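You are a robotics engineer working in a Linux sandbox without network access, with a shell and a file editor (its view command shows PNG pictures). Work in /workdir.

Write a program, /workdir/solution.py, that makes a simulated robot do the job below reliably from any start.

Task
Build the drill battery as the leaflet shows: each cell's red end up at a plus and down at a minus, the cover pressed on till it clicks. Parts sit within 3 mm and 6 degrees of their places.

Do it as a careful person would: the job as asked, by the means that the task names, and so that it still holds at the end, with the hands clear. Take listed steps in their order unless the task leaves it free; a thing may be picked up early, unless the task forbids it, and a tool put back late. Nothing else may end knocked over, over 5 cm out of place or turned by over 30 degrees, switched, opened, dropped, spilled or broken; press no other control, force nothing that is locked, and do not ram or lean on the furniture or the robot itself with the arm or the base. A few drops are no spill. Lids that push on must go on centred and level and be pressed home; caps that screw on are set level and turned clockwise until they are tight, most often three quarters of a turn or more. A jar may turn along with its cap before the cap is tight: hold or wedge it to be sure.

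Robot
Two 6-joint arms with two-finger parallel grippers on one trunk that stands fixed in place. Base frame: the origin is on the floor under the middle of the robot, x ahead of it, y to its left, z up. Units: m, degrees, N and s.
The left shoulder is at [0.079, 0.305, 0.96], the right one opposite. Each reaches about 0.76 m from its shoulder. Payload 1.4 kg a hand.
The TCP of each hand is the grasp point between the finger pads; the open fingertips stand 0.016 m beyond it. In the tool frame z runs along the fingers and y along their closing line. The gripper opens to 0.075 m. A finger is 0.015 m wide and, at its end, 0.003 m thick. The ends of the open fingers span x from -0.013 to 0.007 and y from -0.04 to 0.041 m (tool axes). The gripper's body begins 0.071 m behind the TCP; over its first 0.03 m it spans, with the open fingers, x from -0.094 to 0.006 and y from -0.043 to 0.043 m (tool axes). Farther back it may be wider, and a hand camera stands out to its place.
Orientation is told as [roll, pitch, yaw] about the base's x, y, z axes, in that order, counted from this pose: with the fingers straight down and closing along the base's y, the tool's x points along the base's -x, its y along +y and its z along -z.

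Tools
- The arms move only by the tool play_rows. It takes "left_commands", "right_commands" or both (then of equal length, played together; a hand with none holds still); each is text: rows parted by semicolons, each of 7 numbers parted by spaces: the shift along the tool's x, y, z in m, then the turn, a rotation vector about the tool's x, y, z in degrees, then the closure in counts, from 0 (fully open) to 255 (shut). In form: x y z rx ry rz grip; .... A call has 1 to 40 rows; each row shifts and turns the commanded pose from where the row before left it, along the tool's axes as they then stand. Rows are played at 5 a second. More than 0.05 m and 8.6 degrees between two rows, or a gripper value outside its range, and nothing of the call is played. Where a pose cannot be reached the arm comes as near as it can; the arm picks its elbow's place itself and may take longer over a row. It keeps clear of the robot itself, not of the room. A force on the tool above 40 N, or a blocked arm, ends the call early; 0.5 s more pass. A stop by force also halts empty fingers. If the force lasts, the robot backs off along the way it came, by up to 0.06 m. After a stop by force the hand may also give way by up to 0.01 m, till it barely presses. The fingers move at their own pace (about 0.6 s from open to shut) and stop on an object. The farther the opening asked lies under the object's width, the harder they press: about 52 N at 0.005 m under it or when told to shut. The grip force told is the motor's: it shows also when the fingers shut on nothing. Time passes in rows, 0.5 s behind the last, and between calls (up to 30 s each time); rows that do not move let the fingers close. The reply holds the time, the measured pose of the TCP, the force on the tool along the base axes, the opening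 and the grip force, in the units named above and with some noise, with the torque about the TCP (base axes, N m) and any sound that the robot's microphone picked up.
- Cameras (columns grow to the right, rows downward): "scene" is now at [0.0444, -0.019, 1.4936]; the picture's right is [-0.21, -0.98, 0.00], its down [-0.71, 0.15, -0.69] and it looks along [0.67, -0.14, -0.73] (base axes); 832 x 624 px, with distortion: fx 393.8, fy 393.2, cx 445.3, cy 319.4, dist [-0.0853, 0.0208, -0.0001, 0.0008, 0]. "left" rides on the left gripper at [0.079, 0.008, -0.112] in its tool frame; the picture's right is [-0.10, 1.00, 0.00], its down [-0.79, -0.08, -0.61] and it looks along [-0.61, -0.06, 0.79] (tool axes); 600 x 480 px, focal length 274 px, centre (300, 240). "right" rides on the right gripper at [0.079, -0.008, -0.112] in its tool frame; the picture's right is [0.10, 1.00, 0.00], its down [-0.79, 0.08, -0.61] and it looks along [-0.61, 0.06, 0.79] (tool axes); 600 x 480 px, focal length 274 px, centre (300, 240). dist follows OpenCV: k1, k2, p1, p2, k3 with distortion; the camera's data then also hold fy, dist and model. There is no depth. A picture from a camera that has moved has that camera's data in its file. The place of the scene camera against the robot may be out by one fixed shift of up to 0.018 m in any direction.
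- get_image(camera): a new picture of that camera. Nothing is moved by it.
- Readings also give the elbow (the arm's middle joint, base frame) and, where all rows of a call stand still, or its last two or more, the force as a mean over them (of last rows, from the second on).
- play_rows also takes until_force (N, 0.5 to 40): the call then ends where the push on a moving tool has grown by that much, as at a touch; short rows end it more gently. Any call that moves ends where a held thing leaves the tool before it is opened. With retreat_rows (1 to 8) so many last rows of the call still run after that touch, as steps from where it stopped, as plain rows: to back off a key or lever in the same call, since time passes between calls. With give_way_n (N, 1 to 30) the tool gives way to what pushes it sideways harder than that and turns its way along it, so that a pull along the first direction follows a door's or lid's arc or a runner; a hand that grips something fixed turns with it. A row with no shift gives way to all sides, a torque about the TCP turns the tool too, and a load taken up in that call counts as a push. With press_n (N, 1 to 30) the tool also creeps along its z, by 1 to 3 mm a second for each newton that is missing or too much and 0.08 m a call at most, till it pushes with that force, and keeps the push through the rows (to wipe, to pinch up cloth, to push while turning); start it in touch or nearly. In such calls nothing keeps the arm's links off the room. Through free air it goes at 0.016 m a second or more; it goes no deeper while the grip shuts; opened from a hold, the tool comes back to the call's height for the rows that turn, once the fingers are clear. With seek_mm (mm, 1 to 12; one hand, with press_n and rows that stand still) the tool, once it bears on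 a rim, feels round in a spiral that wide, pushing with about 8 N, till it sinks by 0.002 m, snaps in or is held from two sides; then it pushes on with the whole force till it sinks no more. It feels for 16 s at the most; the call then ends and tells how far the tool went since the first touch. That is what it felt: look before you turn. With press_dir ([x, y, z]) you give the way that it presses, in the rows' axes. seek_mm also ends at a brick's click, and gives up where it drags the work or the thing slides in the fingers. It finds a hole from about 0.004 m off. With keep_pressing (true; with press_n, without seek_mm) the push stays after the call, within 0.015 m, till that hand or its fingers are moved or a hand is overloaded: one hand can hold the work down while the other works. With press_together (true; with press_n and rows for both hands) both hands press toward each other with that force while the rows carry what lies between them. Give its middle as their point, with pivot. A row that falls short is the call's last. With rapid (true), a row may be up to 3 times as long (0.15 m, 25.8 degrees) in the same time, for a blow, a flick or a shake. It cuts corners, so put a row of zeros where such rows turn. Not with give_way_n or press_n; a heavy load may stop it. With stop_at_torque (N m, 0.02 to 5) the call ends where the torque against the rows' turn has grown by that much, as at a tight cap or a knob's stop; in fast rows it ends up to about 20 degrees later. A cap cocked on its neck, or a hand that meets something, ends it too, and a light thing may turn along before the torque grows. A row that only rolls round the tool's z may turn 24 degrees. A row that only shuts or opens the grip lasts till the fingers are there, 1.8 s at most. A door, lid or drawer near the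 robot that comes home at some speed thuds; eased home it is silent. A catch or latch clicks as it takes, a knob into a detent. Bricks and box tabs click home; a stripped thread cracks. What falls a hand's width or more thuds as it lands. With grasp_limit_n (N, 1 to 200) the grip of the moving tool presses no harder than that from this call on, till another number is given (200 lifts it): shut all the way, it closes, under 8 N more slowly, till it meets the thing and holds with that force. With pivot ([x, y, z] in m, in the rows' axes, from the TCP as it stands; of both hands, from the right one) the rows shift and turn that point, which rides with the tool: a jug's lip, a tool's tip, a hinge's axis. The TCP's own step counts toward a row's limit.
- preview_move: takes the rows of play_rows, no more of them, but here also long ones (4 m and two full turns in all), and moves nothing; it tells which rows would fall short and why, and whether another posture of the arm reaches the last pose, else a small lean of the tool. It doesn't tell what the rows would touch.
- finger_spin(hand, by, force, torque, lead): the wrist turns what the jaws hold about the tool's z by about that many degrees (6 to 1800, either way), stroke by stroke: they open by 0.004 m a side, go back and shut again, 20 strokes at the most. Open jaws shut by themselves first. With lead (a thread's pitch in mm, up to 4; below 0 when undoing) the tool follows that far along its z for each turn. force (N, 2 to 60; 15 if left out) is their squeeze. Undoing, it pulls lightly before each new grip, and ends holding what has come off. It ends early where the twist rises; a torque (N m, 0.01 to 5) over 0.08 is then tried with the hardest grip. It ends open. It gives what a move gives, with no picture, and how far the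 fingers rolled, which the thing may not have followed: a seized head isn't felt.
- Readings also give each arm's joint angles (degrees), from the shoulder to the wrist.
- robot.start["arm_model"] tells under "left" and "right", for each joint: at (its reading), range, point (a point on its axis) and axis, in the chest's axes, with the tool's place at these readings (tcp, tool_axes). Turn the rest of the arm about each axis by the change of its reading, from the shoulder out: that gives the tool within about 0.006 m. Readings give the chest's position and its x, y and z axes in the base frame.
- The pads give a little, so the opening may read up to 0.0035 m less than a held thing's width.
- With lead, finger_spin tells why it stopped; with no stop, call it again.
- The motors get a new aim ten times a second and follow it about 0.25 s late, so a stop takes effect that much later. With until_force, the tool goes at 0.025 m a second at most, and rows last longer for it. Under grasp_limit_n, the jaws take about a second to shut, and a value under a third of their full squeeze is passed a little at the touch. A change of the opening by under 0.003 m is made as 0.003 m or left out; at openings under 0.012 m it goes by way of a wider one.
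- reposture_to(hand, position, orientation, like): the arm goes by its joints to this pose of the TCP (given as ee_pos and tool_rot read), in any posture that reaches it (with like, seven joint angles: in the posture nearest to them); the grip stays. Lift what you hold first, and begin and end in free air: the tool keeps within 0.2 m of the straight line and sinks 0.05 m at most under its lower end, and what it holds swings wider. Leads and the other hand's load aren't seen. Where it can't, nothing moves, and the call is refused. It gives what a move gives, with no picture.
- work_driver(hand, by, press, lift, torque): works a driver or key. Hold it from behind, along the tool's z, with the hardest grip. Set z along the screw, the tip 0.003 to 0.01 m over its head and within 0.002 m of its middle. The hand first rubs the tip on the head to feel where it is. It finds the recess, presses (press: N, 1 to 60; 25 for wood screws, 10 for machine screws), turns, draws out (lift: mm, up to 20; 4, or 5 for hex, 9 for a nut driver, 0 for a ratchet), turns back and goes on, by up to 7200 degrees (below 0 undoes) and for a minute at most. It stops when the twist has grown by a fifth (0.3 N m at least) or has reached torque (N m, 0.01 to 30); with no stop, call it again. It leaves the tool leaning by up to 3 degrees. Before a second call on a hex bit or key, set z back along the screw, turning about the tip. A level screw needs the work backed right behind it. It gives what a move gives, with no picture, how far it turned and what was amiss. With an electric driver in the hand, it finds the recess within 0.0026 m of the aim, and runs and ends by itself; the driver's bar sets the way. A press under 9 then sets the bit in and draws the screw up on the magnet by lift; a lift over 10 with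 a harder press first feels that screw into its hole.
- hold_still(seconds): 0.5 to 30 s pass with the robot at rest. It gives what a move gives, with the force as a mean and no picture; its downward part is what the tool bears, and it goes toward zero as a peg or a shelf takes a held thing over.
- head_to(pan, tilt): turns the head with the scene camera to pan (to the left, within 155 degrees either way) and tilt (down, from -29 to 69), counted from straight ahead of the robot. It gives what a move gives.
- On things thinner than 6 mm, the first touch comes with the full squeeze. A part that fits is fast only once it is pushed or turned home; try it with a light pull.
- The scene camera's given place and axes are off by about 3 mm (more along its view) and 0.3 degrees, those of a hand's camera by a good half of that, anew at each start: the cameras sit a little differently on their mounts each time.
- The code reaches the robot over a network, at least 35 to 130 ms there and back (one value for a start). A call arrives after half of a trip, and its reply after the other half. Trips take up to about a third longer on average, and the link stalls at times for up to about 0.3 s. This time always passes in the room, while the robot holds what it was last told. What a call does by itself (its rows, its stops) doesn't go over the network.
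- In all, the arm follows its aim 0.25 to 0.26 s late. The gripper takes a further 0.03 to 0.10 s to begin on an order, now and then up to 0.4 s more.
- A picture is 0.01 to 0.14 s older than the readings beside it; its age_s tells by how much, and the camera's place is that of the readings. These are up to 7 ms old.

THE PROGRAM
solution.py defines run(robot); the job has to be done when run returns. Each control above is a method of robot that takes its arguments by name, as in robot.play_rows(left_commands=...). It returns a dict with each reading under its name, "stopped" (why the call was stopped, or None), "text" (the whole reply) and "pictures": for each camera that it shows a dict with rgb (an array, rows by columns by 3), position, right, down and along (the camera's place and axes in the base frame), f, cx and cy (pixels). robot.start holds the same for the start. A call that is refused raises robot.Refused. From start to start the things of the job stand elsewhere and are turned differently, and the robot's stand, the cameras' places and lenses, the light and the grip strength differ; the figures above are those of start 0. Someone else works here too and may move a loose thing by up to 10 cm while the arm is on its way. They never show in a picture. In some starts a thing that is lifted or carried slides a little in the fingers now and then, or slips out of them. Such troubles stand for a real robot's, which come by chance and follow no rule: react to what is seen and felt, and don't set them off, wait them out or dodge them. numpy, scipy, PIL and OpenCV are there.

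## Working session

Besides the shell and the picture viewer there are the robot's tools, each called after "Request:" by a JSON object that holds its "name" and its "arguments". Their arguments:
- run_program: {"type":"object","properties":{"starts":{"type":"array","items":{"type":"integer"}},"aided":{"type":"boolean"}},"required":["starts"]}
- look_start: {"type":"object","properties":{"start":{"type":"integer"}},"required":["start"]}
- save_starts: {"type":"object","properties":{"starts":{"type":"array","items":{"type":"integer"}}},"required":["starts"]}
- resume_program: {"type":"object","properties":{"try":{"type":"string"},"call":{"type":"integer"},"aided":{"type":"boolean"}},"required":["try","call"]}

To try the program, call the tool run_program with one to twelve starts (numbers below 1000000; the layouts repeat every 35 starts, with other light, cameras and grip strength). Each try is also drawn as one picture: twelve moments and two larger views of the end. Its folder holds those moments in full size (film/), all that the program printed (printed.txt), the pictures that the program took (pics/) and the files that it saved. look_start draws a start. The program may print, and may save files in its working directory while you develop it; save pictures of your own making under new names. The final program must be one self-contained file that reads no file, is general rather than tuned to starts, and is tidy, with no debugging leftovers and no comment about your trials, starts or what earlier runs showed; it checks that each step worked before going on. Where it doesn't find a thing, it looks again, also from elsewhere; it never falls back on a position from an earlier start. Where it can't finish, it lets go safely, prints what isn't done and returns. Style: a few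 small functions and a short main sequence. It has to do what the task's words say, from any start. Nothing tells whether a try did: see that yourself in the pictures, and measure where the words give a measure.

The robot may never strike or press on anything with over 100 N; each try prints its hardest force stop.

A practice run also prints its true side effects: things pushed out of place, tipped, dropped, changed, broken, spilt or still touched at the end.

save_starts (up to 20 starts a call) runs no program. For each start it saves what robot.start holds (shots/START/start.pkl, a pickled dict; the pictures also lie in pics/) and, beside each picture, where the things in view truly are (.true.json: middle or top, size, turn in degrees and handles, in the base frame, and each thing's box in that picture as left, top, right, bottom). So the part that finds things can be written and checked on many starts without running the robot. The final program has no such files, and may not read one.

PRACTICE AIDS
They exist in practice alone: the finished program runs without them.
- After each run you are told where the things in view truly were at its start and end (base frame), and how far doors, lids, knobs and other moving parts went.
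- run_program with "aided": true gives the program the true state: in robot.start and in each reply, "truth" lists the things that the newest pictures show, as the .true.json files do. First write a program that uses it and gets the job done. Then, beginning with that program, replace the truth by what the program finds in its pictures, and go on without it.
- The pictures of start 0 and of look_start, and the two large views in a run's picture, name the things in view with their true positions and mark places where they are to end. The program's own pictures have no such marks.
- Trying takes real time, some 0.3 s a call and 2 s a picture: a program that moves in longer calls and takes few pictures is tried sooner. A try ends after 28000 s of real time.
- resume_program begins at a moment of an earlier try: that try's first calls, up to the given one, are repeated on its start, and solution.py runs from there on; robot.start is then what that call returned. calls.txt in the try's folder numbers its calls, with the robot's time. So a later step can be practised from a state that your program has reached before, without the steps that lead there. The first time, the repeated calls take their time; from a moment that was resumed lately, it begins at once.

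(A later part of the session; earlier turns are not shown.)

Request:
{"name": "run_program", "arguments": {"starts": [17,3,11,0,1,4,6,7,9,13,18,10], "aided": true}}

```text
start 17: the program crashed; ended at 726 s after 469 calls; force stops 0; side effects: bp cell5 is still touched; picture: runs/016_start17/film.png
truly, at the start (base frame, m): battery case middle [0.537, 0.024, 0.771], turned -164.0 degrees; battery cell middle [0.398, 0.379, 0.761], turned 107.0 degrees; battery cell middle [0.515, 0.285, 0.765], turned 90.0 degrees; battery cell middle [0.515, 0.23, 0.765], turned 90.0 degrees; battery cell middle [0.559, 0.425, 0.761], turned 179.0 degrees; battery cell middle [0.657, 0.389, 0.761], turned 35.0 degrees; battery cell middle [0.519, -0.154, 0.765], turned 90.0 degrees; battery cell middle [0.519, -0.209, 0.765], turned 90.0 degrees; battery cell middle [0.519, -0.264, 0.765], turned 90.0 degrees; battery cell middle [0.579, -0.154, 0.765], turned 90.0 degrees; battery cell middle [0.778, -0.197, 0.761], turned -113.0 degrees; link board middle [0.421, 0.245, 0.765], turned 77.0 degrees; battery cover middle [0.418, -0.164, 0.77], turned -99.0 degrees; cell block middle [0.549, -0.209, 0.748], turned -90.0 degrees; punch box middle [0.33, -0.54, 0.748], turned -4.0 degrees; cell block middle [0.545, 0.285, 0.748], turned -90.0 degrees
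truly, at the end (base frame, m): battery case middle [0.54, 0.094, 0.771], turned -45.0 degrees; battery cell middle [0.53, 0.121, 0.768], turned 56.0 degrees; battery cell middle [0.564, 0.102, 0.784], turned 71.0 degrees; battery cell middle [0.514, 0.138, 0.768], turned 147.0 degrees; battery cell middle [0.559, 0.425, 0.761], turned 179.0 degrees; battery cell middle [0.657, 0.389, 0.761], turned 35.0 degrees; battery cell middle [0.56, 0.101, 0.816], turned 117.0 degrees; battery cell middle [0.517, -0.207, 0.765], turned 91.0 degrees; battery cell middle [0.518, -0.262, 0.765], turned 91.0 degrees; battery cell middle [0.577, -0.152, 0.765], turned 90.0 degrees; battery cell middle [0.778, -0.197, 0.761], turned -113.0 degrees; link board middle [0.421, 0.245, 0.765], turned 77.0 degrees; battery cover middle [0.418, -0.164, 0.77], turned -99.0 degrees; cell block middle [0.544, 0.285, 0.748], turned -90.0 degrees; leaflet middle [0.779, 0.093, 0.873], turned -90.0 degrees; punch box middle [0.33, -0.54, 0.748], turned -4.0 degrees
truly, parts that move: brown mailer left inner wall turns from 90 (shut) to 0 (open) degrees: -0 at the start, -0 to -0 on the way, -0 at the end; brown mailer left wall top turns from 90 (shut) to 0 (open) degrees: -0 at the start, -0 to -0 on the way, -0 at the end; brown mailer left outer wall turns from 90 (shut) to 0 (open) degrees: -0 at the start, -0 to -0 on the way, -0 at the end; brown mailer left front ear turns from 90 (shut) to 0 (open) degrees: -0 at the start, -0 to -0 on the way, -0 at the end
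Traceback (most recent call last):
  File "solution.py", line 1155, in run
    try: _run(_ROBOT[0])
         ~~~~^^^^^^^^^^^
  File "solution.py", line 1113, in run
    job.attempt(job.fit, PLUS_CELL if pocket.plus else MINUS_CELL, seat_of(pocket))
    ~~~~~~~~~~~^^^^^^^^^^^^^^^^^^^^^^^^^^^^^^^^^^^^^^^^^^^^^^^^^^^^^^^^^^^^^^^^^^^^
  File "solution.py", line 1105, in attempt
    raise trouble
  File "solution.py", line 1101, in attempt
    return step(*arguments)
  File "solution.py", line 1078, in fit
    self.lower(arm, seat)
    ~~~~~~~~~~^^^^^^^^^^^
  File "solution.py", line 979, in lower
    raise Setback("the %s does not go in" % arm.load.kind.name)
<run_path>.Setback: the cell with its red end down does not go in

start 3: the program crashed; ended at 290 s after 145 calls; force stops 0; side effects: none; picture: runs/016_start3/film.png
truly, at the start (base frame, m): battery case middle [0.584, -0.016, 0.771], turned 111.0 degrees; battery cell middle [0.483, 0.317, 0.761], turned 49.0 degrees; battery cell middle [0.514, 0.195, 0.765], turned 91.0 degrees; battery cell middle [0.515, 0.14, 0.765], turned 91.0 degrees; battery cell middle [0.742, 0.233, 0.761], turned -146.0 degrees; battery cell middle [0.642, 0.124, 0.761], turned -64.0 degrees; battery cell middle [0.494, -0.282, 0.765], turned 81.0 degrees; battery cell middle [0.388, -0.301, 0.761], turned 80.0 degrees; battery cell middle [0.477, -0.391, 0.765], turned 81.0 degrees; battery cell middle [0.545, -0.346, 0.765], turned 81.0 degrees; link board middle [0.427, 0.064, 0.765], turned 80.0 degrees; battery cover middle [0.42, -0.153, 0.77], turned -95.0 degrees; cell block middle [0.515, -0.341, 0.748], turned -99.0 degrees; small grindstone middle [0.49, 0.675, 0.748], turned -90.0 degrees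; hand crank middle [0.59, 0.611, 0.79], turned 90.0 degrees; cell block middle [0.544, 0.196, 0.748], turned -89.0 degrees
truly, at the end (base frame, m): battery case middle [0.538, -0.124, 0.771], turned 46.0 degrees; battery cell middle [0.483, 0.317, 0.761], turned 49.0 degrees; battery cell middle [0.514, 0.195, 0.765], turned 91.0 degrees; battery cell middle [0.515, 0.14, 0.765], turned 91.0 degrees; battery cell middle [0.742, 0.233, 0.761], turned -146.0 degrees; battery cell middle [0.642, 0.124, 0.761], turned -64.0 degrees; battery cell middle [0.529, -0.115, 0.768], turned 125.0 degrees; battery cell middle [0.511, -0.133, 0.768], turned 126.0 degrees; battery cell middle [0.495, -0.151, 0.768], turned 170.0 degrees; battery cell middle [0.553, -0.292, 0.765], turned 81.0 degrees; battery cell middle [0.558, -0.355, 0.767], turned 70.0 degrees; link board middle [0.427, 0.064, 0.765], turned 80.0 degrees; battery cover middle [0.42, -0.153, 0.77], turned -95.0 degrees; cell block middle [0.514, -0.341, 0.748], turned -99.0 degrees; leaflet middle [0.784, -0.065, 0.873], turned -90.0 degrees; punch box middle [0.33, -0.64, 0.748], turned -4.0 degrees
truly, parts that move: brown mailer left front ear turns from 90 (shut) to 0 (open) degrees: -0 at the start, -0 to -0 on the way, -0 at the end; brown mailer left inner wall turns from 90 (shut) to 0 (open) degrees: -0 at the start, -0 to -0 on the way, -0 at the end; brown mailer left wall top turns from 90 (shut) to 0 (open) degrees: -0 at the start, -0 to -0 on the way, -0 at the end
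Traceback (most recent call last):
  File "solution.py", line 1155, in run
    try: _run(_ROBOT[0])
         ~~~~^^^^^^^^^^^
  File "solution.py", line 1113, in run
    job.attempt(job.fit, PLUS_CELL if pocket.plus else MINUS_CELL, seat_of(pocket))
    ~~~~~~~~~~~^^^^^^^^^^^^^^^^^^^^^^^^^^^^^^^^^^^^^^^^^^^^^^^^^^^^^^^^^^^^^^^^^^^^
  File "solution.py", line 1105, in attempt
    raise trouble
  File "solution.py", line 1101, in attempt
    return step(*arguments)
  File "solution.py", line 1072, in fit
    arm = self.busy()[0] if self.busy() else self.fetch(kind, goals, rise)
                                             ~~~~~~~~~~^^^^^^^^^^^^^^^^^^^
  File "solution.py", line 1043, in fetch
    return self.take(thing, plan)
           ~~~~~~~~~^^^^^^^^^^^^^
  File "solution.py", line 904, in take
    self.sight(arm, arm.look(), thing, span=40)
    ~~~~~~~~~~^^^^^^^^^^^^^^^^^^^^^^^^^^^^^^^^^
  File "solution.py", line 840, in sight
    raise Setback("the %s is not where it was" % thing.kind.name)
<run_path>.Setback: the cell with its red end up is not where it was

start 11: the program ran to its end; ended at 733 s after 604 calls; force stops 0; side effects: none; picture: runs/016_start11/film.png
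truly, at the start (base frame, m): battery case middle [0.573, -0.105, 0.771], turned -177.0 degrees; battery cell middle [0.592, 0.346, 0.761], turned -119.0 degrees; battery cell middle [0.514, 0.225, 0.765], turned 88.0 degrees; battery cell middle [0.513, 0.171, 0.765], turned 88.0 degrees; battery cell middle [0.576, 0.278, 0.765], turned 88.0 degrees; battery cell middle [0.652, 0.175, 0.761], turned 76.0 degrees; battery cell middle [0.529, -0.247, 0.765], turned 77.0 degrees; battery cell middle [0.516, -0.3, 0.765], turned 77.0 degrees; battery cell middle [0.504, -0.354, 0.765], turned 77.0 degrees; battery cell middle [0.587, -0.26, 0.765], turned 77.0 degrees; battery cell middle [0.696, -0.29, 0.761], turned -51.0 degrees; link board middle [0.427, 0.22, 0.765], turned -95.0 degrees; battery cover middle [0.406, -0.147, 0.77], turned 99.0 degrees; cell block middle [0.546, -0.307, 0.748], turned -103.0 degrees; cell block middle [0.544, 0.225, 0.748], turned -92.0 degrees; hand crank middle [0.59, 0.661, 0.79], turned 90.0 degrees
truly, at the end (base frame, m): battery case middle [0.536, 0.018, 0.771], turned 178.0 degrees; battery cell middle [0.586, 0.028, 0.768], turned 44.0 degrees; battery cell middle [0.512, 0.032, 0.768], turned 135.0 degrees; battery cell middle [0.537, 0.03, 0.768], turned 120.0 degrees; battery cell middle [0.561, 0.029, 0.768], turned 121.0 degrees; battery cell middle [0.487, 0.033, 0.768], turned -11.0 degrees; link board middle [0.536, 0.018, 0.815], turned 178.0 degrees; battery cover middle [0.536, 0.018, 0.796], turned 178.0 degrees; punch box middle [0.33, -0.59, 0.748], turned -4.0 degrees; brown mailer left inner wall middle [0.348, -0.692, 0.741], turned to -0.0 degrees (shut 90.0, open 0.0); brown mailer left wall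 top middle [0.348, -0.724, 0.741], turned to -0.0 degrees (shut 90.0, open 0.0); brown mailer left front ear middle [0.273, -0.77, 0.741], turned to -0.0 degrees (shut 90.0, open 0.0); brown mailer left outer wall middle [0.348, -0.757, 0.741], turned to -0.0 degrees (shut 90.0, open 0.0); brown mailer left back ear middle [0.423, -0.77, 0.741], turned to 0.0 degrees (shut 90.0, open 0.0); small grindstone middle [0.49, 0.725, 0.748], turned -90.0 degrees
truly, parts that move: brown mailer left inner wall turns from 90 (shut) to 0 (open) degrees: -0 at the start, -0 to -0 on the way, -0 at the end; brown mailer left wall top turns from 90 (shut) to 0 (open) degrees: -0 at the start, -0 to -0 on the way, -0 at the end; brown mailer left outer wall turns from 90 (shut) to 0 (open) degrees: -0 at the start, -0 to -0 on the way, -0 at the end; brown mailer left front ear turns from 90 (shut) to 0 (open) degrees: -0 at the start, -0 to -0 on the way, -0 at the end; brown mailer left back ear turns from 90 (shut) to 0 (open) degrees: 0 at the start, 0 to 0 on the way, 0 at the end

start 0: the program ran to its end; ended at 616 s after 516 calls; force stops 0; side effects: none; picture: runs/016_start0/film.png
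truly, at the start (base frame, m): battery case middle [0.506, -0.1, 0.771], turned 85.0 degrees; battery cell middle [0.534, 0.181, 0.765], turned 86.0 degrees; battery cell middle [0.531, 0.126, 0.765], turned 86.0 degrees; battery cell middle [0.527, 0.071, 0.765], turned 86.0 degrees; battery cell middle [0.53, 0.261, 0.761], turned -23.0 degrees; battery cell middle [0.656, 0.057, 0.761], turned 54.0 degrees; battery cell middle [0.555, -0.353, 0.765], turned 99.0 degrees; battery cell middle [0.614, -0.344, 0.765], turned 99.0 degrees; battery cell middle [0.623, -0.398, 0.765], turned 99.0 degrees; link board middle [0.425, 0.192, 0.765], turned 65.0 degrees; battery cover middle [0.451, -0.348, 0.77], turned 85.0 degrees; small grindstone middle [0.49, 0.625, 0.748], turned -90.0 degrees; hand crank middle [0.59, 0.561, 0.79], turned 90.0 degrees; cell block middle [0.593, -0.403, 0.748], turned -81.0 degrees; cell block middle [0.56, 0.124, 0.748], turned -94.0 degrees; peg block middle [0.59, 0.65, 0.758], turned -90.0 degrees
truly, at the end (base frame, m): battery case middle [0.525, -0.057, 0.771], turned 72.0 degrees; battery cell middle [0.498, -0.101, 0.768], turned -169.0 degrees; battery cell middle [0.505, -0.078, 0.768], turned -172.0 degrees; battery cell middle [0.512, -0.054, 0.768], turned -171.0 degrees; battery cell middle [0.528, -0.006, 0.768], turned 155.0 degrees; battery cell middle [0.521, -0.03, 0.768], turned 157.0 degrees; link board middle [0.525, -0.057, 0.815], turned 72.0 degrees; battery cover middle [0.525, -0.057, 0.796], turned 72.0 degrees; punch box middle [0.33, -0.69, 0.748], turned -4.0 degrees; small grindstone middle [0.49, 0.625, 0.748], turned -90.0 degrees; brown mailer left inner wall middle [0.348, -0.792, 0.741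], turned to -0.0 degrees (shut 90.0, open 0.0); hand crank middle [0.59, 0.561, 0.79], turned 90.0 degrees
truly, parts that move: brown mailer left inner wall turns from 90 (shut) to 0 (open) degrees: -0 at the start, -0 to -0 on the way, -0 at the end

start 1: the program ran to its end; ended at 670 s after 520 calls; force stops 0; side effects: none; picture: runs/016_start1/film.png
truly, at the start (base frame, m): battery case middle [0.46, -0.039, 0.771], turned -61.0 degrees; battery cell middle [0.475, 0.235, 0.765], turned 90.0 degrees; battery cell middle [0.475, 0.18, 0.765], turned 90.0 degrees; battery cell middle [0.475, 0.125, 0.765], turned 90.0 degrees; battery cell middle [0.501, 0.302, 0.761], turned -107.0 degrees; battery cell middle [0.682, 0.202, 0.761], turned 165.0 degrees; battery cell middle [0.491, -0.299, 0.765], turned 86.0 degrees; battery cell middle [0.487, -0.353, 0.765], turned 86.0 degrees; battery cell middle [0.483, -0.408, 0.765], turned 86.0 degrees; battery cell middle [0.551, -0.303, 0.765], turned 86.0 degrees; battery cell middle [0.618, -0.335, 0.761], turned 170.0 degrees; link board middle [0.364, 0.25, 0.765], turned 68.0 degrees; battery cover middle [0.375, -0.269, 0.77], turned 65.0 degrees; cell block middle [0.517, -0.356, 0.748], turned -94.0 degrees; cell block middle [0.505, 0.18, 0.748], turned -90.0 degrees; small grindstone middle [0.44, 0.675, 0.748], turned -90.0 degrees
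truly, at the end (base frame, m): battery case middle [0.471, -0.007, 0.771], turned 74.0 degrees; battery cell middle [0.445, -0.051, 0.768], turned -162.0 degrees; battery cell middle [0.451, -0.027, 0.768], turned 175.0 degrees; battery cell middle [0.458, -0.003, 0.768], turned 175.0 degrees; battery cell middle [0.473, 0.045, 0.768], turned 131.0 degrees; battery cell middle [0.465, 0.021, 0.768], turned -116.0 degrees; link board middle [0.471, -0.007, 0.815], turned 74.0 degrees; battery cover middle [0.471, -0.007, 0.796], turned 74.0 degrees; punch box middle [0.28, -0.64, 0.748], turned -4.0 degrees; brown mailer left inner wall middle [0.298, -0.742, 0.741], turned to -0.0 degrees (shut 90.0, open 0.0); small grindstone middle [0.44, 0.675, 0.748], turned -90.0 degrees; brown mailer left wall top middle [0.298, -0.774, 0.741], turned to -0.0 degrees (shut 90.0, open 0.0); cell block middle [0.516, -0.355, 0.748], turned -94.0 degrees; hand crank middle [0.54, 0.611, 0.79], turned 90.0 degrees; brown mailer left outer wall middle [0.298, -0.807, 0.741], turned to -0.0 degrees (shut 90.0, open 0.0); brown mailer left front ear middle [0.223, -0.82, 0.741], turned to -0.0 degrees (shut 90.0, open 0.0)
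truly, parts that move: brown mailer left inner wall turns from 90 (shut) to 0 (open) degrees: -0 at the start, -0 to -0 on the way, -0 at the end; brown mailer left wall top turns from 90 (shut) to 0 (open) degrees: -0 at the start, -0 to -0 on the way, -0 at the end; brown mailer left outer wall turns from 90 (shut) to 0 (open) degrees: -0 at the start, -0 to -0 on the way, -0 at the end; brown mailer left front ear turns from 90 (shut) to 0 (open) degrees: -0 at the start, -0 to -0 on the way, -0 at the end

start 4: the program ran to its end; ended at 578 s after 385 calls; force stops 0; side effects: none; picture: runs/016_start4/film.png
truly, at the start (base frame, m): battery case middle [0.431, -0.091, 0.771], turned -26.0 degrees; battery cell middle [0.449, 0.267, 0.761], turned 51.0 degrees; battery cell middle [0.467, 0.15, 0.765], turned 93.0 degrees; battery cell middle [0.47, 0.095, 0.765], turned 93.0 degrees; battery cell middle [0.626, 0.243, 0.761], turned 130.0 degrees; battery cell middle [0.676, 0.195, 0.761], turned 67.0 degrees; battery cell middle [0.499, -0.339, 0.765], turned 85.0 degrees; battery cell middle [0.494, -0.393, 0.765], turned 85.0 degrees; battery cell middle [0.489, -0.448, 0.765], turned 85.0 degrees; battery cell middle [0.559, -0.344, 0.765], turned 85.0 degrees; battery cell middle [0.554, -0.399, 0.765], turned 85.0 degrees; link board middle [0.354, 0.186, 0.765], turned 109.0 degrees; battery cover middle [0.374, -0.28, 0.77], turned -96.0 degrees; punch box middle [0.28, -0.69, 0.748], turned -4.0 degrees; brown mailer left inner wall middle [0.298, -0.792, 0.741], turned to -0.0 degrees (shut 90.0, open 0.0); hand crank middle [0.54, 0.561, 0.79], turned 90.0 degrees
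truly, at the end (base frame, m): battery case middle [0.49, -0.054, 0.771], turned 3.0 degrees; battery cell middle [0.439, -0.044, 0.768], turned 133.0 degrees; battery cell middle [0.464, -0.043, 0.768], turned 103.0 degrees; battery cell middle [0.489, -0.042, 0.768], turned 102.0 degrees; battery cell middle [0.539, -0.039, 0.768], turned 71.0 degrees; battery cell middle [0.514, -0.041, 0.768], turned 102.0 degrees; link board middle [0.49, -0.054, 0.815], turned 3.0 degrees; battery cover middle [0.49, -0.054, 0.796], turned 3.0 degrees; punch box middle [0.28, -0.69, 0.748], turned -4.0 degrees; small grindstone middle [0.44, 0.625, 0.748], turned -90.0 degrees; hand crank middle [0.54, 0.561, 0.79], turned 90.0 degrees; brown mailer left inner wall middle [0.298, -0.792, 0.741], turned to -0.0 degrees (shut 90.0, open 0.0); cell block middle [0.522, -0.395, 0.748], turned -95.0 degrees; tool rest middle [0.54, 0.642, 0.786], turned -90.0 degrees; brown mailer left wall top middle [0.298, -0.824, 0.741], turned to -0.0 degrees (shut 90.0, open 0.0); spacer pillar middle [0.54, 0.695, 0.79], turned -90.0 degrees
truly, parts that move: brown mailer left inner wall turns from 90 (shut) to 0 (open) degrees: -0 at the start, -0 to -0 on the way, -0 at the end; brown mailer left wall top turns from 90 (shut) to 0 (open) degrees: -0 at the start, -0 to -0 on the way, -0 at the end

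start 6: the program ran to its end; ended at 487 s after 353 calls; force stops 0; side effects: none; picture: runs/016_start6/film.png
truly, at the start (base frame, m): battery case middle [0.404, -0.006, 0.77], turned 71.0 degrees; battery cell middle [0.39, 0.332, 0.761], turned -10.0 degrees; battery cell middle [0.475, 0.23, 0.765], turned 90.0 degrees; battery cell middle [0.475, 0.175, 0.765], turned 90.0 degrees; battery cell middle [0.611, 0.335, 0.761], turned 114.0 degrees; battery cell middle [0.595, 0.139, 0.761], turned -132.0 degrees; battery cell middle [0.53, -0.233, 0.765], turned 79.0 degrees; battery cell middle [0.52, -0.287, 0.765], turned 79.0 degrees; battery cell middle [0.51, -0.341, 0.765], turned 79.0 degrees; battery cell middle [0.589, -0.244, 0.765], turned 79.0 degrees; battery cell middle [0.579, -0.298, 0.765], turned 79.0 degrees; link board middle [0.37, 0.203, 0.765], turned -77.0 degrees; battery cover middle [0.393, -0.242, 0.77], turned -90.0 degrees; cell block middle [0.55, -0.293, 0.748], turned -101.0 degrees; cell block middle [0.505, 0.23, 0.748], turned -90.0 degrees; punch box middle [0.28, -0.59, 0.748], turned -4.0 degrees
truly, at the end (base frame, m): battery case middle [0.469, -0.006, 0.771], turned -76.0 degrees; battery cell middle [0.469, -0.058, 0.768], turned -164.0 degrees; battery cell middle [0.451, 0.016, 0.768], turned 137.0 degrees; battery cell middle [0.445, 0.04, 0.768], turned 122.0 degrees; battery cell middle [0.462, -0.034, 0.768], turned 137.0 degrees; battery cell middle [0.457, -0.009, 0.768], turned 123.0 degrees; link board middle [0.469, -0.006, 0.815], turned -76.0 degrees; battery cover middle [0.469, -0.006, 0.796], turned -76.0 degrees; punch box middle [0.28, -0.59, 0.748], turned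 -4.0 degrees; brown mailer left inner wall middle [0.298, -0.692, 0.741], turned to -0.0 degrees (shut 90.0, open 0.0); brown mailer left wall top middle [0.298, -0.724, 0.741], turned to -0.0 degrees (shut 90.0, open 0.0); brown mailer left outer wall middle [0.298, -0.757, 0.741], turned to -0.0 degrees (shut 90.0, open 0.0); brown mailer left front ear middle [0.223, -0.769, 0.741], turned to -0.0 degrees (shut 90.0, open 0.0); brown mailer left back ear middle [0.374, -0.769, 0.741], turned to 0.0 degrees (shut 90.0, open 0.0); brown mailer left lid wing middle [0.45, -0.777, 0.741], turned to 0.0 degrees (shut 90.0, open 0.0); cell block middle [0.502, 0.23, 0.748], turned -91.0 degrees
truly, parts that move: brown mailer left inner wall turns from 90 (shut) to 0 (open) degrees: -0 at the start, -0 to -0 on the way, -0 at the end; brown mailer left wall top turns from 90 (shut) to 0 (open) degrees: -0 at the start, -0 to -0 on the way, -0 at the end; brown mailer left outer wall turns from 90 (shut) to 0 (open) degrees: -0 at the start, -0 to -0 on the way, -0 at the end; brown mailer left front ear turns from 90 (shut) to 0 (open) degrees: -0 at the start, -0 to -0 on the way, -0 at the end; brown mailer left back ear turns from 90 (shut) to 0 (open) degrees: 0 at the start, 0 to 0 on the way, 0 at the end; brown mailer left lid wing turns from 90 (shut) to 0 (open) degrees: 0 at the start, 0 to 0 on the way, 0 at the end

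start 7: the program ran to its end; ended at 507 s after 372 calls; force stops 0; side effects: none; picture: runs/016_start7/film.png
truly, at the start (base frame, m): battery case middle [0.491, 0.067, 0.771], turned -70.0 degrees; battery cell middle [0.43, 0.373, 0.761], turned 160.0 degrees; battery cell middle [0.425, 0.28, 0.765], turned 90.0 degrees; battery cell middle [0.425, 0.225, 0.765], turned 90.0 degrees; battery cell middle [0.668, 0.305, 0.761], turned 25.0 degrees; battery cell middle [0.567, 0.286, 0.761], turned -163.0 degrees; battery cell middle [0.411, -0.206, 0.765], turned 98.0 degrees; battery cell middle [0.419, -0.26, 0.765], turned 98.0 degrees; battery cell middle [0.426, -0.315, 0.765], turned 98.0 degrees; battery cell middle [0.47, -0.198, 0.765], turned 98.0 degrees; battery cell middle [0.566, -0.219, 0.761], turned -58.0 degrees; link board middle [0.33, 0.172, 0.765], turned 111.0 degrees; battery cover middle [0.318, -0.158, 0.77], turned -81.0 degrees; cell block middle [0.448, -0.256, 0.748], turned -82.0 degrees; cell block middle [0.455, 0.28, 0.748], turned -90.0 degrees; hand crank middle [0.49, 0.711, 0.79], turned 90.0 degrees
truly, at the end (base frame, m): battery case middle [0.437, 0.008, 0.771], turned 1.0 degrees; battery cell middle [0.412, 0.021, 0.768], turned 146.0 degrees; battery cell middle [0.437, 0.021, 0.768], turned 90.0 degrees; battery cell middle [0.487, 0.022, 0.768], turned 89.0 degrees; battery cell middle [0.462, 0.021, 0.768], turned -164.0 degrees; battery cell middle [0.387, 0.02, 0.768], turned 132.0 degrees; link board middle [0.438, 0.008, 0.815], turned 1.0 degrees; battery cover middle [0.437, 0.008, 0.796], turned 1.0 degrees; punch box middle [0.23, -0.54, 0.748], turned -4.0 degrees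; brown mailer left inner wall middle [0.248, -0.642, 0.741], turned to -0.0 degrees (shut 90.0, open 0.0); brown mailer left wall top middle [0.248, -0.674, 0.741], turned to -0.0 degrees (shut 90.0, open 0.0); brown mailer left outer wall middle [0.248, -0.707, 0.741], turned to -0.0 degrees (shut 90.0, open 0.0); brown mailer left front ear middle [0.173, -0.72, 0.741], turned to -0.0 degrees (shut 90.0, open 0.0); brown mailer left back ear middle [0.323, -0.72, 0.741], turned to 0.0 degrees (shut 90.0, open 0.0); brown mailer left lid wing middle [0.4, -0.727, 0.741], turned to 0.0 degrees (shut 90.0, open 0.0); brown mailer middle [0.248, -0.815, 0.741], turned -90.0 degrees
truly, parts that move: brown mailer left front ear turns from 90 (shut) to 0 (open) degrees: -0 at the start, -0 to -0 on the way, -0 at the end; brown mailer left inner wall turns from 90 (shut) to 0 (open) degrees: -0 at the start, -0 to -0 on the way, -0 at the end; brown mailer left wall top turns from 90 (shut) to 0 (open) degrees: -0 at the start, -0 to -0 on the way, -0 at the end; brown mailer left outer wall turns from 90 (shut) to 0 (open) degrees: -0 at the start, -0 to -0 on the way, -0 at the end; brown mailer left back ear turns from 90 (shut) to 0 (open) degrees: 0 at the start, 0 to 0 on the way, 0 at the end; brown mailer left lid wing turns from 90 (shut) to 0 (open) degrees: 0 at the start, 0 to 0 on the way, 0 at the end

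start 9: the program ran to its end; ended at 1270 s after 1095 calls; force stops 0; side effects: none; picture: runs/016_start9/film.png
truly, at the start (base frame, m): battery case middle [0.508, 0.038, 0.771], turned 50.0 degrees; battery cell middle [0.474, 0.33, 0.765], turned 87.0 degrees; battery cell middle [0.472, 0.275, 0.765], turned 87.0 degrees; battery cell middle [0.469, 0.22, 0.765], turned 87.0 degrees; battery cell middle [0.57, 0.303, 0.761], turned -36.0 degrees; battery cell middle [0.625, 0.236, 0.761], turned 25.0 degrees; battery cell middle [0.475, -0.155, 0.765], turned 90.0 degrees; battery cell middle [0.475, -0.21, 0.765], turned 90.0 degrees; battery cell middle [0.475, -0.265, 0.765], turned 90.0 degrees; battery cell middle [0.535, -0.155, 0.765], turned 90.0 degrees; battery cell middle [0.598, -0.238, 0.761], turned -12.0 degrees; link board middle [0.373, 0.295, 0.765], turned 94.0 degrees; battery cover middle [0.362, -0.102, 0.77], turned -90.0 degrees; punch box middle [0.28, -0.54, 0.748], turned -4.0 degrees; brown mailer left inner wall middle [0.298, -0.642, 0.741], turned to -0.0 degrees (shut 90.0, open 0.0); brown mailer left wall top middle [0.298, -0.674, 0.741], turned to -0.0 degrees (shut 90.0, open 0.0)
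truly, at the end (base frame, m): battery case middle [0.483, 0.003, 0.771], turned -1.0 degrees; battery cell middle [0.458, 0.016, 0.768], turned 88.0 degrees; battery cell middle [0.533, 0.015, 0.768], turned 73.0 degrees; battery cell middle [0.483, 0.016, 0.768], turned 88.0 degrees; battery cell middle [0.508, 0.015, 0.768], turned -36.0 degrees; battery cell middle [0.433, 0.016, 0.768], turned 120.0 degrees; link board middle [0.482, 0.003, 0.815], turned -1.0 degrees; battery cover middle [0.483, 0.003, 0.796], turned -1.0 degrees; punch box middle [0.28, -0.54, 0.748], turned -4.0 degrees; brown mailer left inner wall middle [0.298, -0.642, 0.741], turned to -0.0 degrees (shut 90.0, open 0.0); brown mailer left wall top middle [0.298, -0.674, 0.741], turned to -0.0 degrees (shut 90.0, open 0.0); brown mailer left front ear middle [0.223, -0.719, 0.741], turned to -0.0 degrees (shut 90.0, open 0.0); brown mailer left outer wall middle [0.298, -0.707, 0.741], turned to -0.0 degrees (shut 90.0, open 0.0); brown mailer left back ear middle [0.374, -0.719, 0.741], turned to 0.0 degrees (shut 90.0, open 0.0); brown mailer front wall middle [0.222, -0.815, 0.741], turned to 0.0 degrees (shut 90.0, open 0.0); brown mailer left lid wing middle [0.45, -0.727, 0.741], turned to 0.0 degrees (shut 90.0, open 0.0)
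truly, parts that move: brown mailer left inner wall turns from 90 (shut) to 0 (open) degrees: -0 at the start, -0 to -0 on the way, -0 at the end; brown mailer left wall top turns from 90 (shut) to 0 (open) degrees: -0 at the start, -0 to -0 on the way, -0 at the end; brown mailer left front ear turns from 90 (shut) to 0 (open) degrees: -0 at the start, -0 to -0 on the way, -0 at the end; brown mailer left back ear turns from 90 (shut) to 0 (open) degrees: 0 at the start, 0 to 0 on the way, 0 at the end; brown mailer left outer wall turns from 90 (shut) to 0 (open) degrees: -0 at the start, -0 to -0 on the way, -0 at the end; brown mailer front wall turns from 90 (shut) to 0 (open) degrees: 0 at the start, 0 to 0 on the way, 0 at the end; brown mailer left lid wing turns from 90 (shut) to 0 (open) degrees: 0 at the start, 0 to 0 on the way, 0 at the end

start 13: the program ran to its end; ended at 507 s after 349 calls; force stops 0; side effects: none; picture: runs/016_start13/film.png
truly, at the start (base frame, m): battery case middle [0.538, 0.068, 0.771], turned -112.0 degrees; battery cell middle [0.369, 0.441, 0.761], turned 94.0 degrees; battery cell middle [0.475, 0.33, 0.765], turned 90.0 degrees; battery cell middle [0.475, 0.275, 0.765], turned 90.0 degrees; battery cell middle [0.609, 0.363, 0.761], turned -44.0 degrees; battery cell middle [0.535, 0.33, 0.765], turned 90.0 degrees; battery cell middle [0.458, -0.106, 0.765], turned 89.0 degrees; battery cell middle [0.457, -0.161, 0.765], turned 89.0 degrees; battery cell middle [0.455, -0.216, 0.765], turned 89.0 degrees; battery cell middle [0.518, -0.108, 0.765], turned 89.0 degrees; battery cell middle [0.578, -0.091, 0.761], turned -138.0 degrees; link board middle [0.382, 0.185, 0.765], turned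 69.0 degrees; battery cover middle [0.361, -0.067, 0.77], turned 76.0 degrees; punch box middle [0.28, -0.49, 0.748], turned -4.0 degrees; brown mailer left inner wall middle [0.298, -0.592, 0.741], turned to -0.0 degrees (shut 90.0, open 0.0); brown mailer left wall top middle [0.298, -0.624, 0.741], turned to -0.0 degrees (shut 90.0, open 0.0)
truly, at the end (base frame, m): battery case middle [0.468, 0.091, 0.771], turned 105.0 degrees; link board middle [0.468, 0.091, 0.815], turned 105.0 degrees; battery cover middle [0.468, 0.091, 0.796], turned 105.0 degrees; punch box middle [0.28, -0.49, 0.748], turned -4.0 degrees; brown mailer left inner wall middle [0.298, -0.592, 0.741], turned to -0.0 degrees (shut 90.0, open 0.0); brown mailer left wall top middle [0.298, -0.624, 0.741], turned to -0.0 degrees (shut 90.0, open 0.0); brown mailer left front ear middle [0.223, -0.669, 0.741], turned to -0.0 degrees (shut 90.0, open 0.0); brown mailer left outer wall middle [0.298, -0.657, 0.741], turned to -0.0 degrees (shut 90.0, open 0.0); brown mailer left back ear middle [0.374, -0.669, 0.741], turned to 0.0 degrees (shut 90.0, open 0.0); brown mailer front wall middle [0.222, -0.765, 0.741], turned to 0.0 degrees (shut 90.0, open 0.0); brown mailer middle [0.298, -0.765, 0.741], turned -90.0 degrees; brown mailer left lid wing middle [0.45, -0.677, 0.741], turned to 0.0 degrees (shut 90.0, open 0.0); cell block middle [0.503, 0.33, 0.748], turned -90.0 degrees; brown mailer back wall middle [0.375, -0.765, 0.741], turned to -0.0 degrees (shut 90.0, open 0.0); brown mailer lid middle [0.451, -0.765, 0.741], turned to -0.0 degrees (shut 90.0, open 0.0)
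truly, parts that move: brown mailer left inner wall turns from 90 (shut) to 0 (open) degrees: -0 at the start, -0 to -0 on the way, -0 at the end; brown mailer left wall top turns from 90 (shut) to 0 (open) degrees: -0 at the start, -0 to -0 on the way, -0 at the end; brown mailer left front ear turns from 90 (shut) to 0 (open) degrees: -0 at the start, -0 to -0 on the way, -0 at the end; brown mailer left outer wall turns from 90 (shut) to 0 (open) degrees: -0 at the start, -0 to -0 on the way, -0 at the end; brown mailer left back ear turns from 90 (shut) to 0 (open) degrees: 0 at the start, 0 to 0 on the way, 0 at the end; brown mailer front wall turns from 90 (shut) to 0 (open) degrees: 0 at the start, 0 to 0 on the way, 0 at the end; brown mailer left lid wing turns from 90 (shut) to 0 (open) degrees: 0 at the start, 0 to 0 on the way, 0 at the end; brown mailer back wall turns from 90 (shut) to 0 (open) degrees: -0 at the start, -0 to -0 on the way, -0 at the end

start 18: the program ran to its end; ended at 901 s after 632 calls; force stops 0; side effects: none; picture: runs/016_start18/film.png
truly, at the start (base frame, m): battery case middle [0.384, -0.053, 0.771], turned -85.0 degrees; battery cell middle [0.371, 0.359, 0.761], turned 129.0 degrees; battery cell middle [0.341, 0.225, 0.765], turned 82.0 degrees; battery cell middle [0.333, 0.171, 0.765], turned 82.0 degrees; battery cell middle [0.457, 0.35, 0.761], turned -77.0 degrees; battery cell middle [0.486, 0.177, 0.761], turned 93.0 degrees; battery cell middle [0.414, -0.244, 0.765], turned 89.0 degrees; battery cell middle [0.329, -0.288, 0.761], turned -131.0 degrees; battery cell middle [0.412, -0.354, 0.765], turned 89.0 degrees; battery cell middle [0.474, -0.244, 0.765], turned 89.0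 degrees; battery cell middle [0.473, -0.299, 0.765], turned 89.0 degrees; link board middle [0.256, 0.268, 0.765], turned 92.0 degrees; battery cover middle [0.271, -0.092, 0.77], turned 111.0 degrees; cell block middle [0.443, -0.299, 0.748], turned -91.0 degrees; cell block middle [0.371, 0.221, 0.748], turned -98.0 degrees; hand crank middle [0.44, 0.661, 0.79], turned 90.0 degrees
truly, at the end (base frame, m): battery case middle [0.364, 0.043, 0.771], turned 106.0 degrees; battery cell middle [0.383, 0.022, 0.768], turned 71.0 degrees; link board middle [0.418, 0.058, 0.768], turned 105.0 degrees; battery cover middle [0.364, 0.043, 0.796], turned 106.0 degrees; punch box middle [0.18, -0.59, 0.748], turned -4.0 degrees; brown mailer left inner wall middle [0.198, -0.692, 0.741], turned to -0.0 degrees (shut 90.0, open 0.0); hand crank middle [0.44, 0.661, 0.79], turned 90.0 degrees; brown mailer left wall top middle [0.198, -0.724, 0.741], turned to -0.0 degrees (shut 90.0, open 0.0); small grindstone middle [0.34, 0.725, 0.748], turned -90.0 degrees; brown mailer left outer wall middle [0.198, -0.757, 0.741], turned to -0.0 degrees (shut 90.0, open 0.0); tool rest middle [0.44, 0.742, 0.786], turned -90.0 degrees; cell block middle [0.442, -0.299, 0.748], turned -90.0 degrees; brown mailer left back ear middle [0.273, -0.77, 0.741], turned to 0.0 degrees (shut 90.0, open 0.0); brown mailer left front ear middle [0.123, -0.77, 0.741], turned to -0.0 degrees (shut 90.0, open 0.0); cell block middle [0.371, 0.221, 0.748], turned -98.0 degrees; brown mailer left lid wing middle [0.35, -0.777, 0.741], turned to 0.0 degrees (shut 90.0, open 0.0)
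truly, parts that move: brown mailer left inner wall turns from 90 (shut) to 0 (open) degrees: -0 at the start, -0 to -0 on the way, -0 at the end; brown mailer left outer wall turns from 90 (shut) to 0 (open) degrees: -0 at the start, -0 to -0 on the way, -0 at the end; brown mailer left wall top turns from 90 (shut) to 0 (open) degrees: -0 at the start, -0 to -0 on the way, -0 at the end; brown mailer left back ear turns from 90 (shut) to 0 (open) degrees: 0 at the start, 0 to 0 on the way, 0 at the end; brown mailer left front ear turns from 90 (shut) to 0 (open) degrees: -0 at the start, -0 to -0 on the way, -0 at the end; brown mailer left lid wing turns from 90 (shut) to 0 (open) degrees: 0 at the start, 0 to 0 on the way, 0 at the end

start 10: the program crashed; ended at 1064 s after 647 calls; force stops 0; side effects: none; picture: runs/016_start10/film.png
truly, at the start (base frame, m): battery case middle [0.492, 0.082, 0.771], turned 6.0 degrees; battery cell middle [0.438, 0.347, 0.761], turned 163.0 degrees; battery cell middle [0.511, 0.322, 0.765], turned 91.0 degrees; battery cell middle [0.512, 0.267, 0.765], turned 91.0 degrees; battery cell middle [0.635, 0.434, 0.761], turned 1.0 degrees; battery cell middle [0.654, 0.305, 0.761], turned 24.0 degrees; battery cell middle [0.518, -0.15, 0.765], turned 93.0 degrees; battery cell middle [0.485, -0.221, 0.761], turned -119.0 degrees; battery cell middle [0.524, -0.26, 0.765], turned 93.0 degrees; battery cell middle [0.578, -0.147, 0.765], turned 93.0 degrees; battery cell middle [0.648, -0.202, 0.761], turned 88.0 degrees; link board middle [0.421, 0.223, 0.765], turned -86.0 degrees; battery cover middle [0.412, -0.081, 0.77], turned -97.0 degrees; punch box middle [0.33, -0.49, 0.748], turned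 -4.0 degrees; brown mailer left inner wall middle [0.348, -0.592, 0.741], turned to -0.0 degrees (shut 90.0, open 0.0); brown mailer left wall top middle [0.348, -0.624, 0.741], turned to -0.0 degrees (shut 90.0, open 0.0)
truly, at the end (base frame, m): battery case middle [0.516, 0.059, 0.771], turned -90.0 degrees; battery cell middle [0.528, 0.085, 0.768], turned 103.0 degrees; battery cell middle [0.528, 0.11, 0.768], turned 31.0 degrees; battery cell middle [0.529, 0.059, 0.768], turned 32.0 degrees; battery cell middle [0.61, 0.31, 0.751], turned 176.0 degrees; battery cell middle [0.504, 0.059, 0.768], turned -51.0 degrees; battery cell middle [0.51, -0.143, 0.767], turned 46.0 degrees; battery cell middle [0.529, 0.034, 0.768], turned -73.0 degrees; battery cell middle [0.504, 0.084, 0.768], turned 94.0 degrees; battery cell middle [0.529, 0.009, 0.768], turned 124.0 degrees; battery cell middle [0.504, 0.109, 0.768], turned 88.0 degrees; link board middle [0.421, 0.223, 0.765], turned -86.0 degrees; battery cover middle [0.412, -0.081, 0.77], turned -97.0 degrees; cell block middle [0.539, 0.323, 0.748], turned -90.0 degrees; punch box middle [0.33, -0.49, 0.748], turned -4.0 degrees; brown mailer left inner wall middle [0.348, -0.592, 0.741], turned to -0.0 degrees (shut 90.0, open 0.0)
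truly, parts that move: brown mailer left inner wall turns from 90 (shut) to 0 (open) degrees: -0 at the start, -0 to -0 on the way, -0 at the end; brown mailer left wall top turns from 90 (shut) to 0 (open) degrees: -0 at the start, -0 to -0 on the way, -0 at the end; brown mailer left front ear turns from 90 (shut) to 0 (open) degrees: -0 at the start, -0 to -0 on the way, -0 at the end
Traceback (most recent call last):
  File "solution.py", line 1155, in run
    try: _run(_ROBOT[0])
         ~~~~^^^^^^^^^^^
  File "solution.py", line 1113, in run
    job.attempt(job.fit, PLUS_CELL if pocket.plus else MINUS_CELL, seat_of(pocket))
    ~~~~~~~~~~~^^^^^^^^^^^^^^^^^^^^^^^^^^^^^^^^^^^^^^^^^^^^^^^^^^^^^^^^^^^^^^^^^^^^
  File "solution.py", line 1105, in attempt
    raise trouble
  File "solution.py", line 1101, in attempt
    return step(*arguments)
  File "solution.py", line 1072, in fit
    arm = self.busy()[0] if self.busy() else self.fetch(kind, goals, rise)
                                             ~~~~~~~~~~^^^^^^^^^^^^^^^^^^^
  File "solution.py", line 1043, in fetch
    return self.take(thing, plan)
           ~~~~~~~~~^^^^^^^^^^^^^
  File "solution.py", line 904, in take
    self.sight(arm, arm.look(), thing, span=40)
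    ~~~~~~~~~~^^^^^^^^^^^^^^^^^^^^^^^^^^^^^^^^^
  File "solution.py", line 840, in sight
    raise Setback("the %s is not where it was" % thing.kind.name)
<run_path>.Setback: the cell with its red end down is not where it was
```

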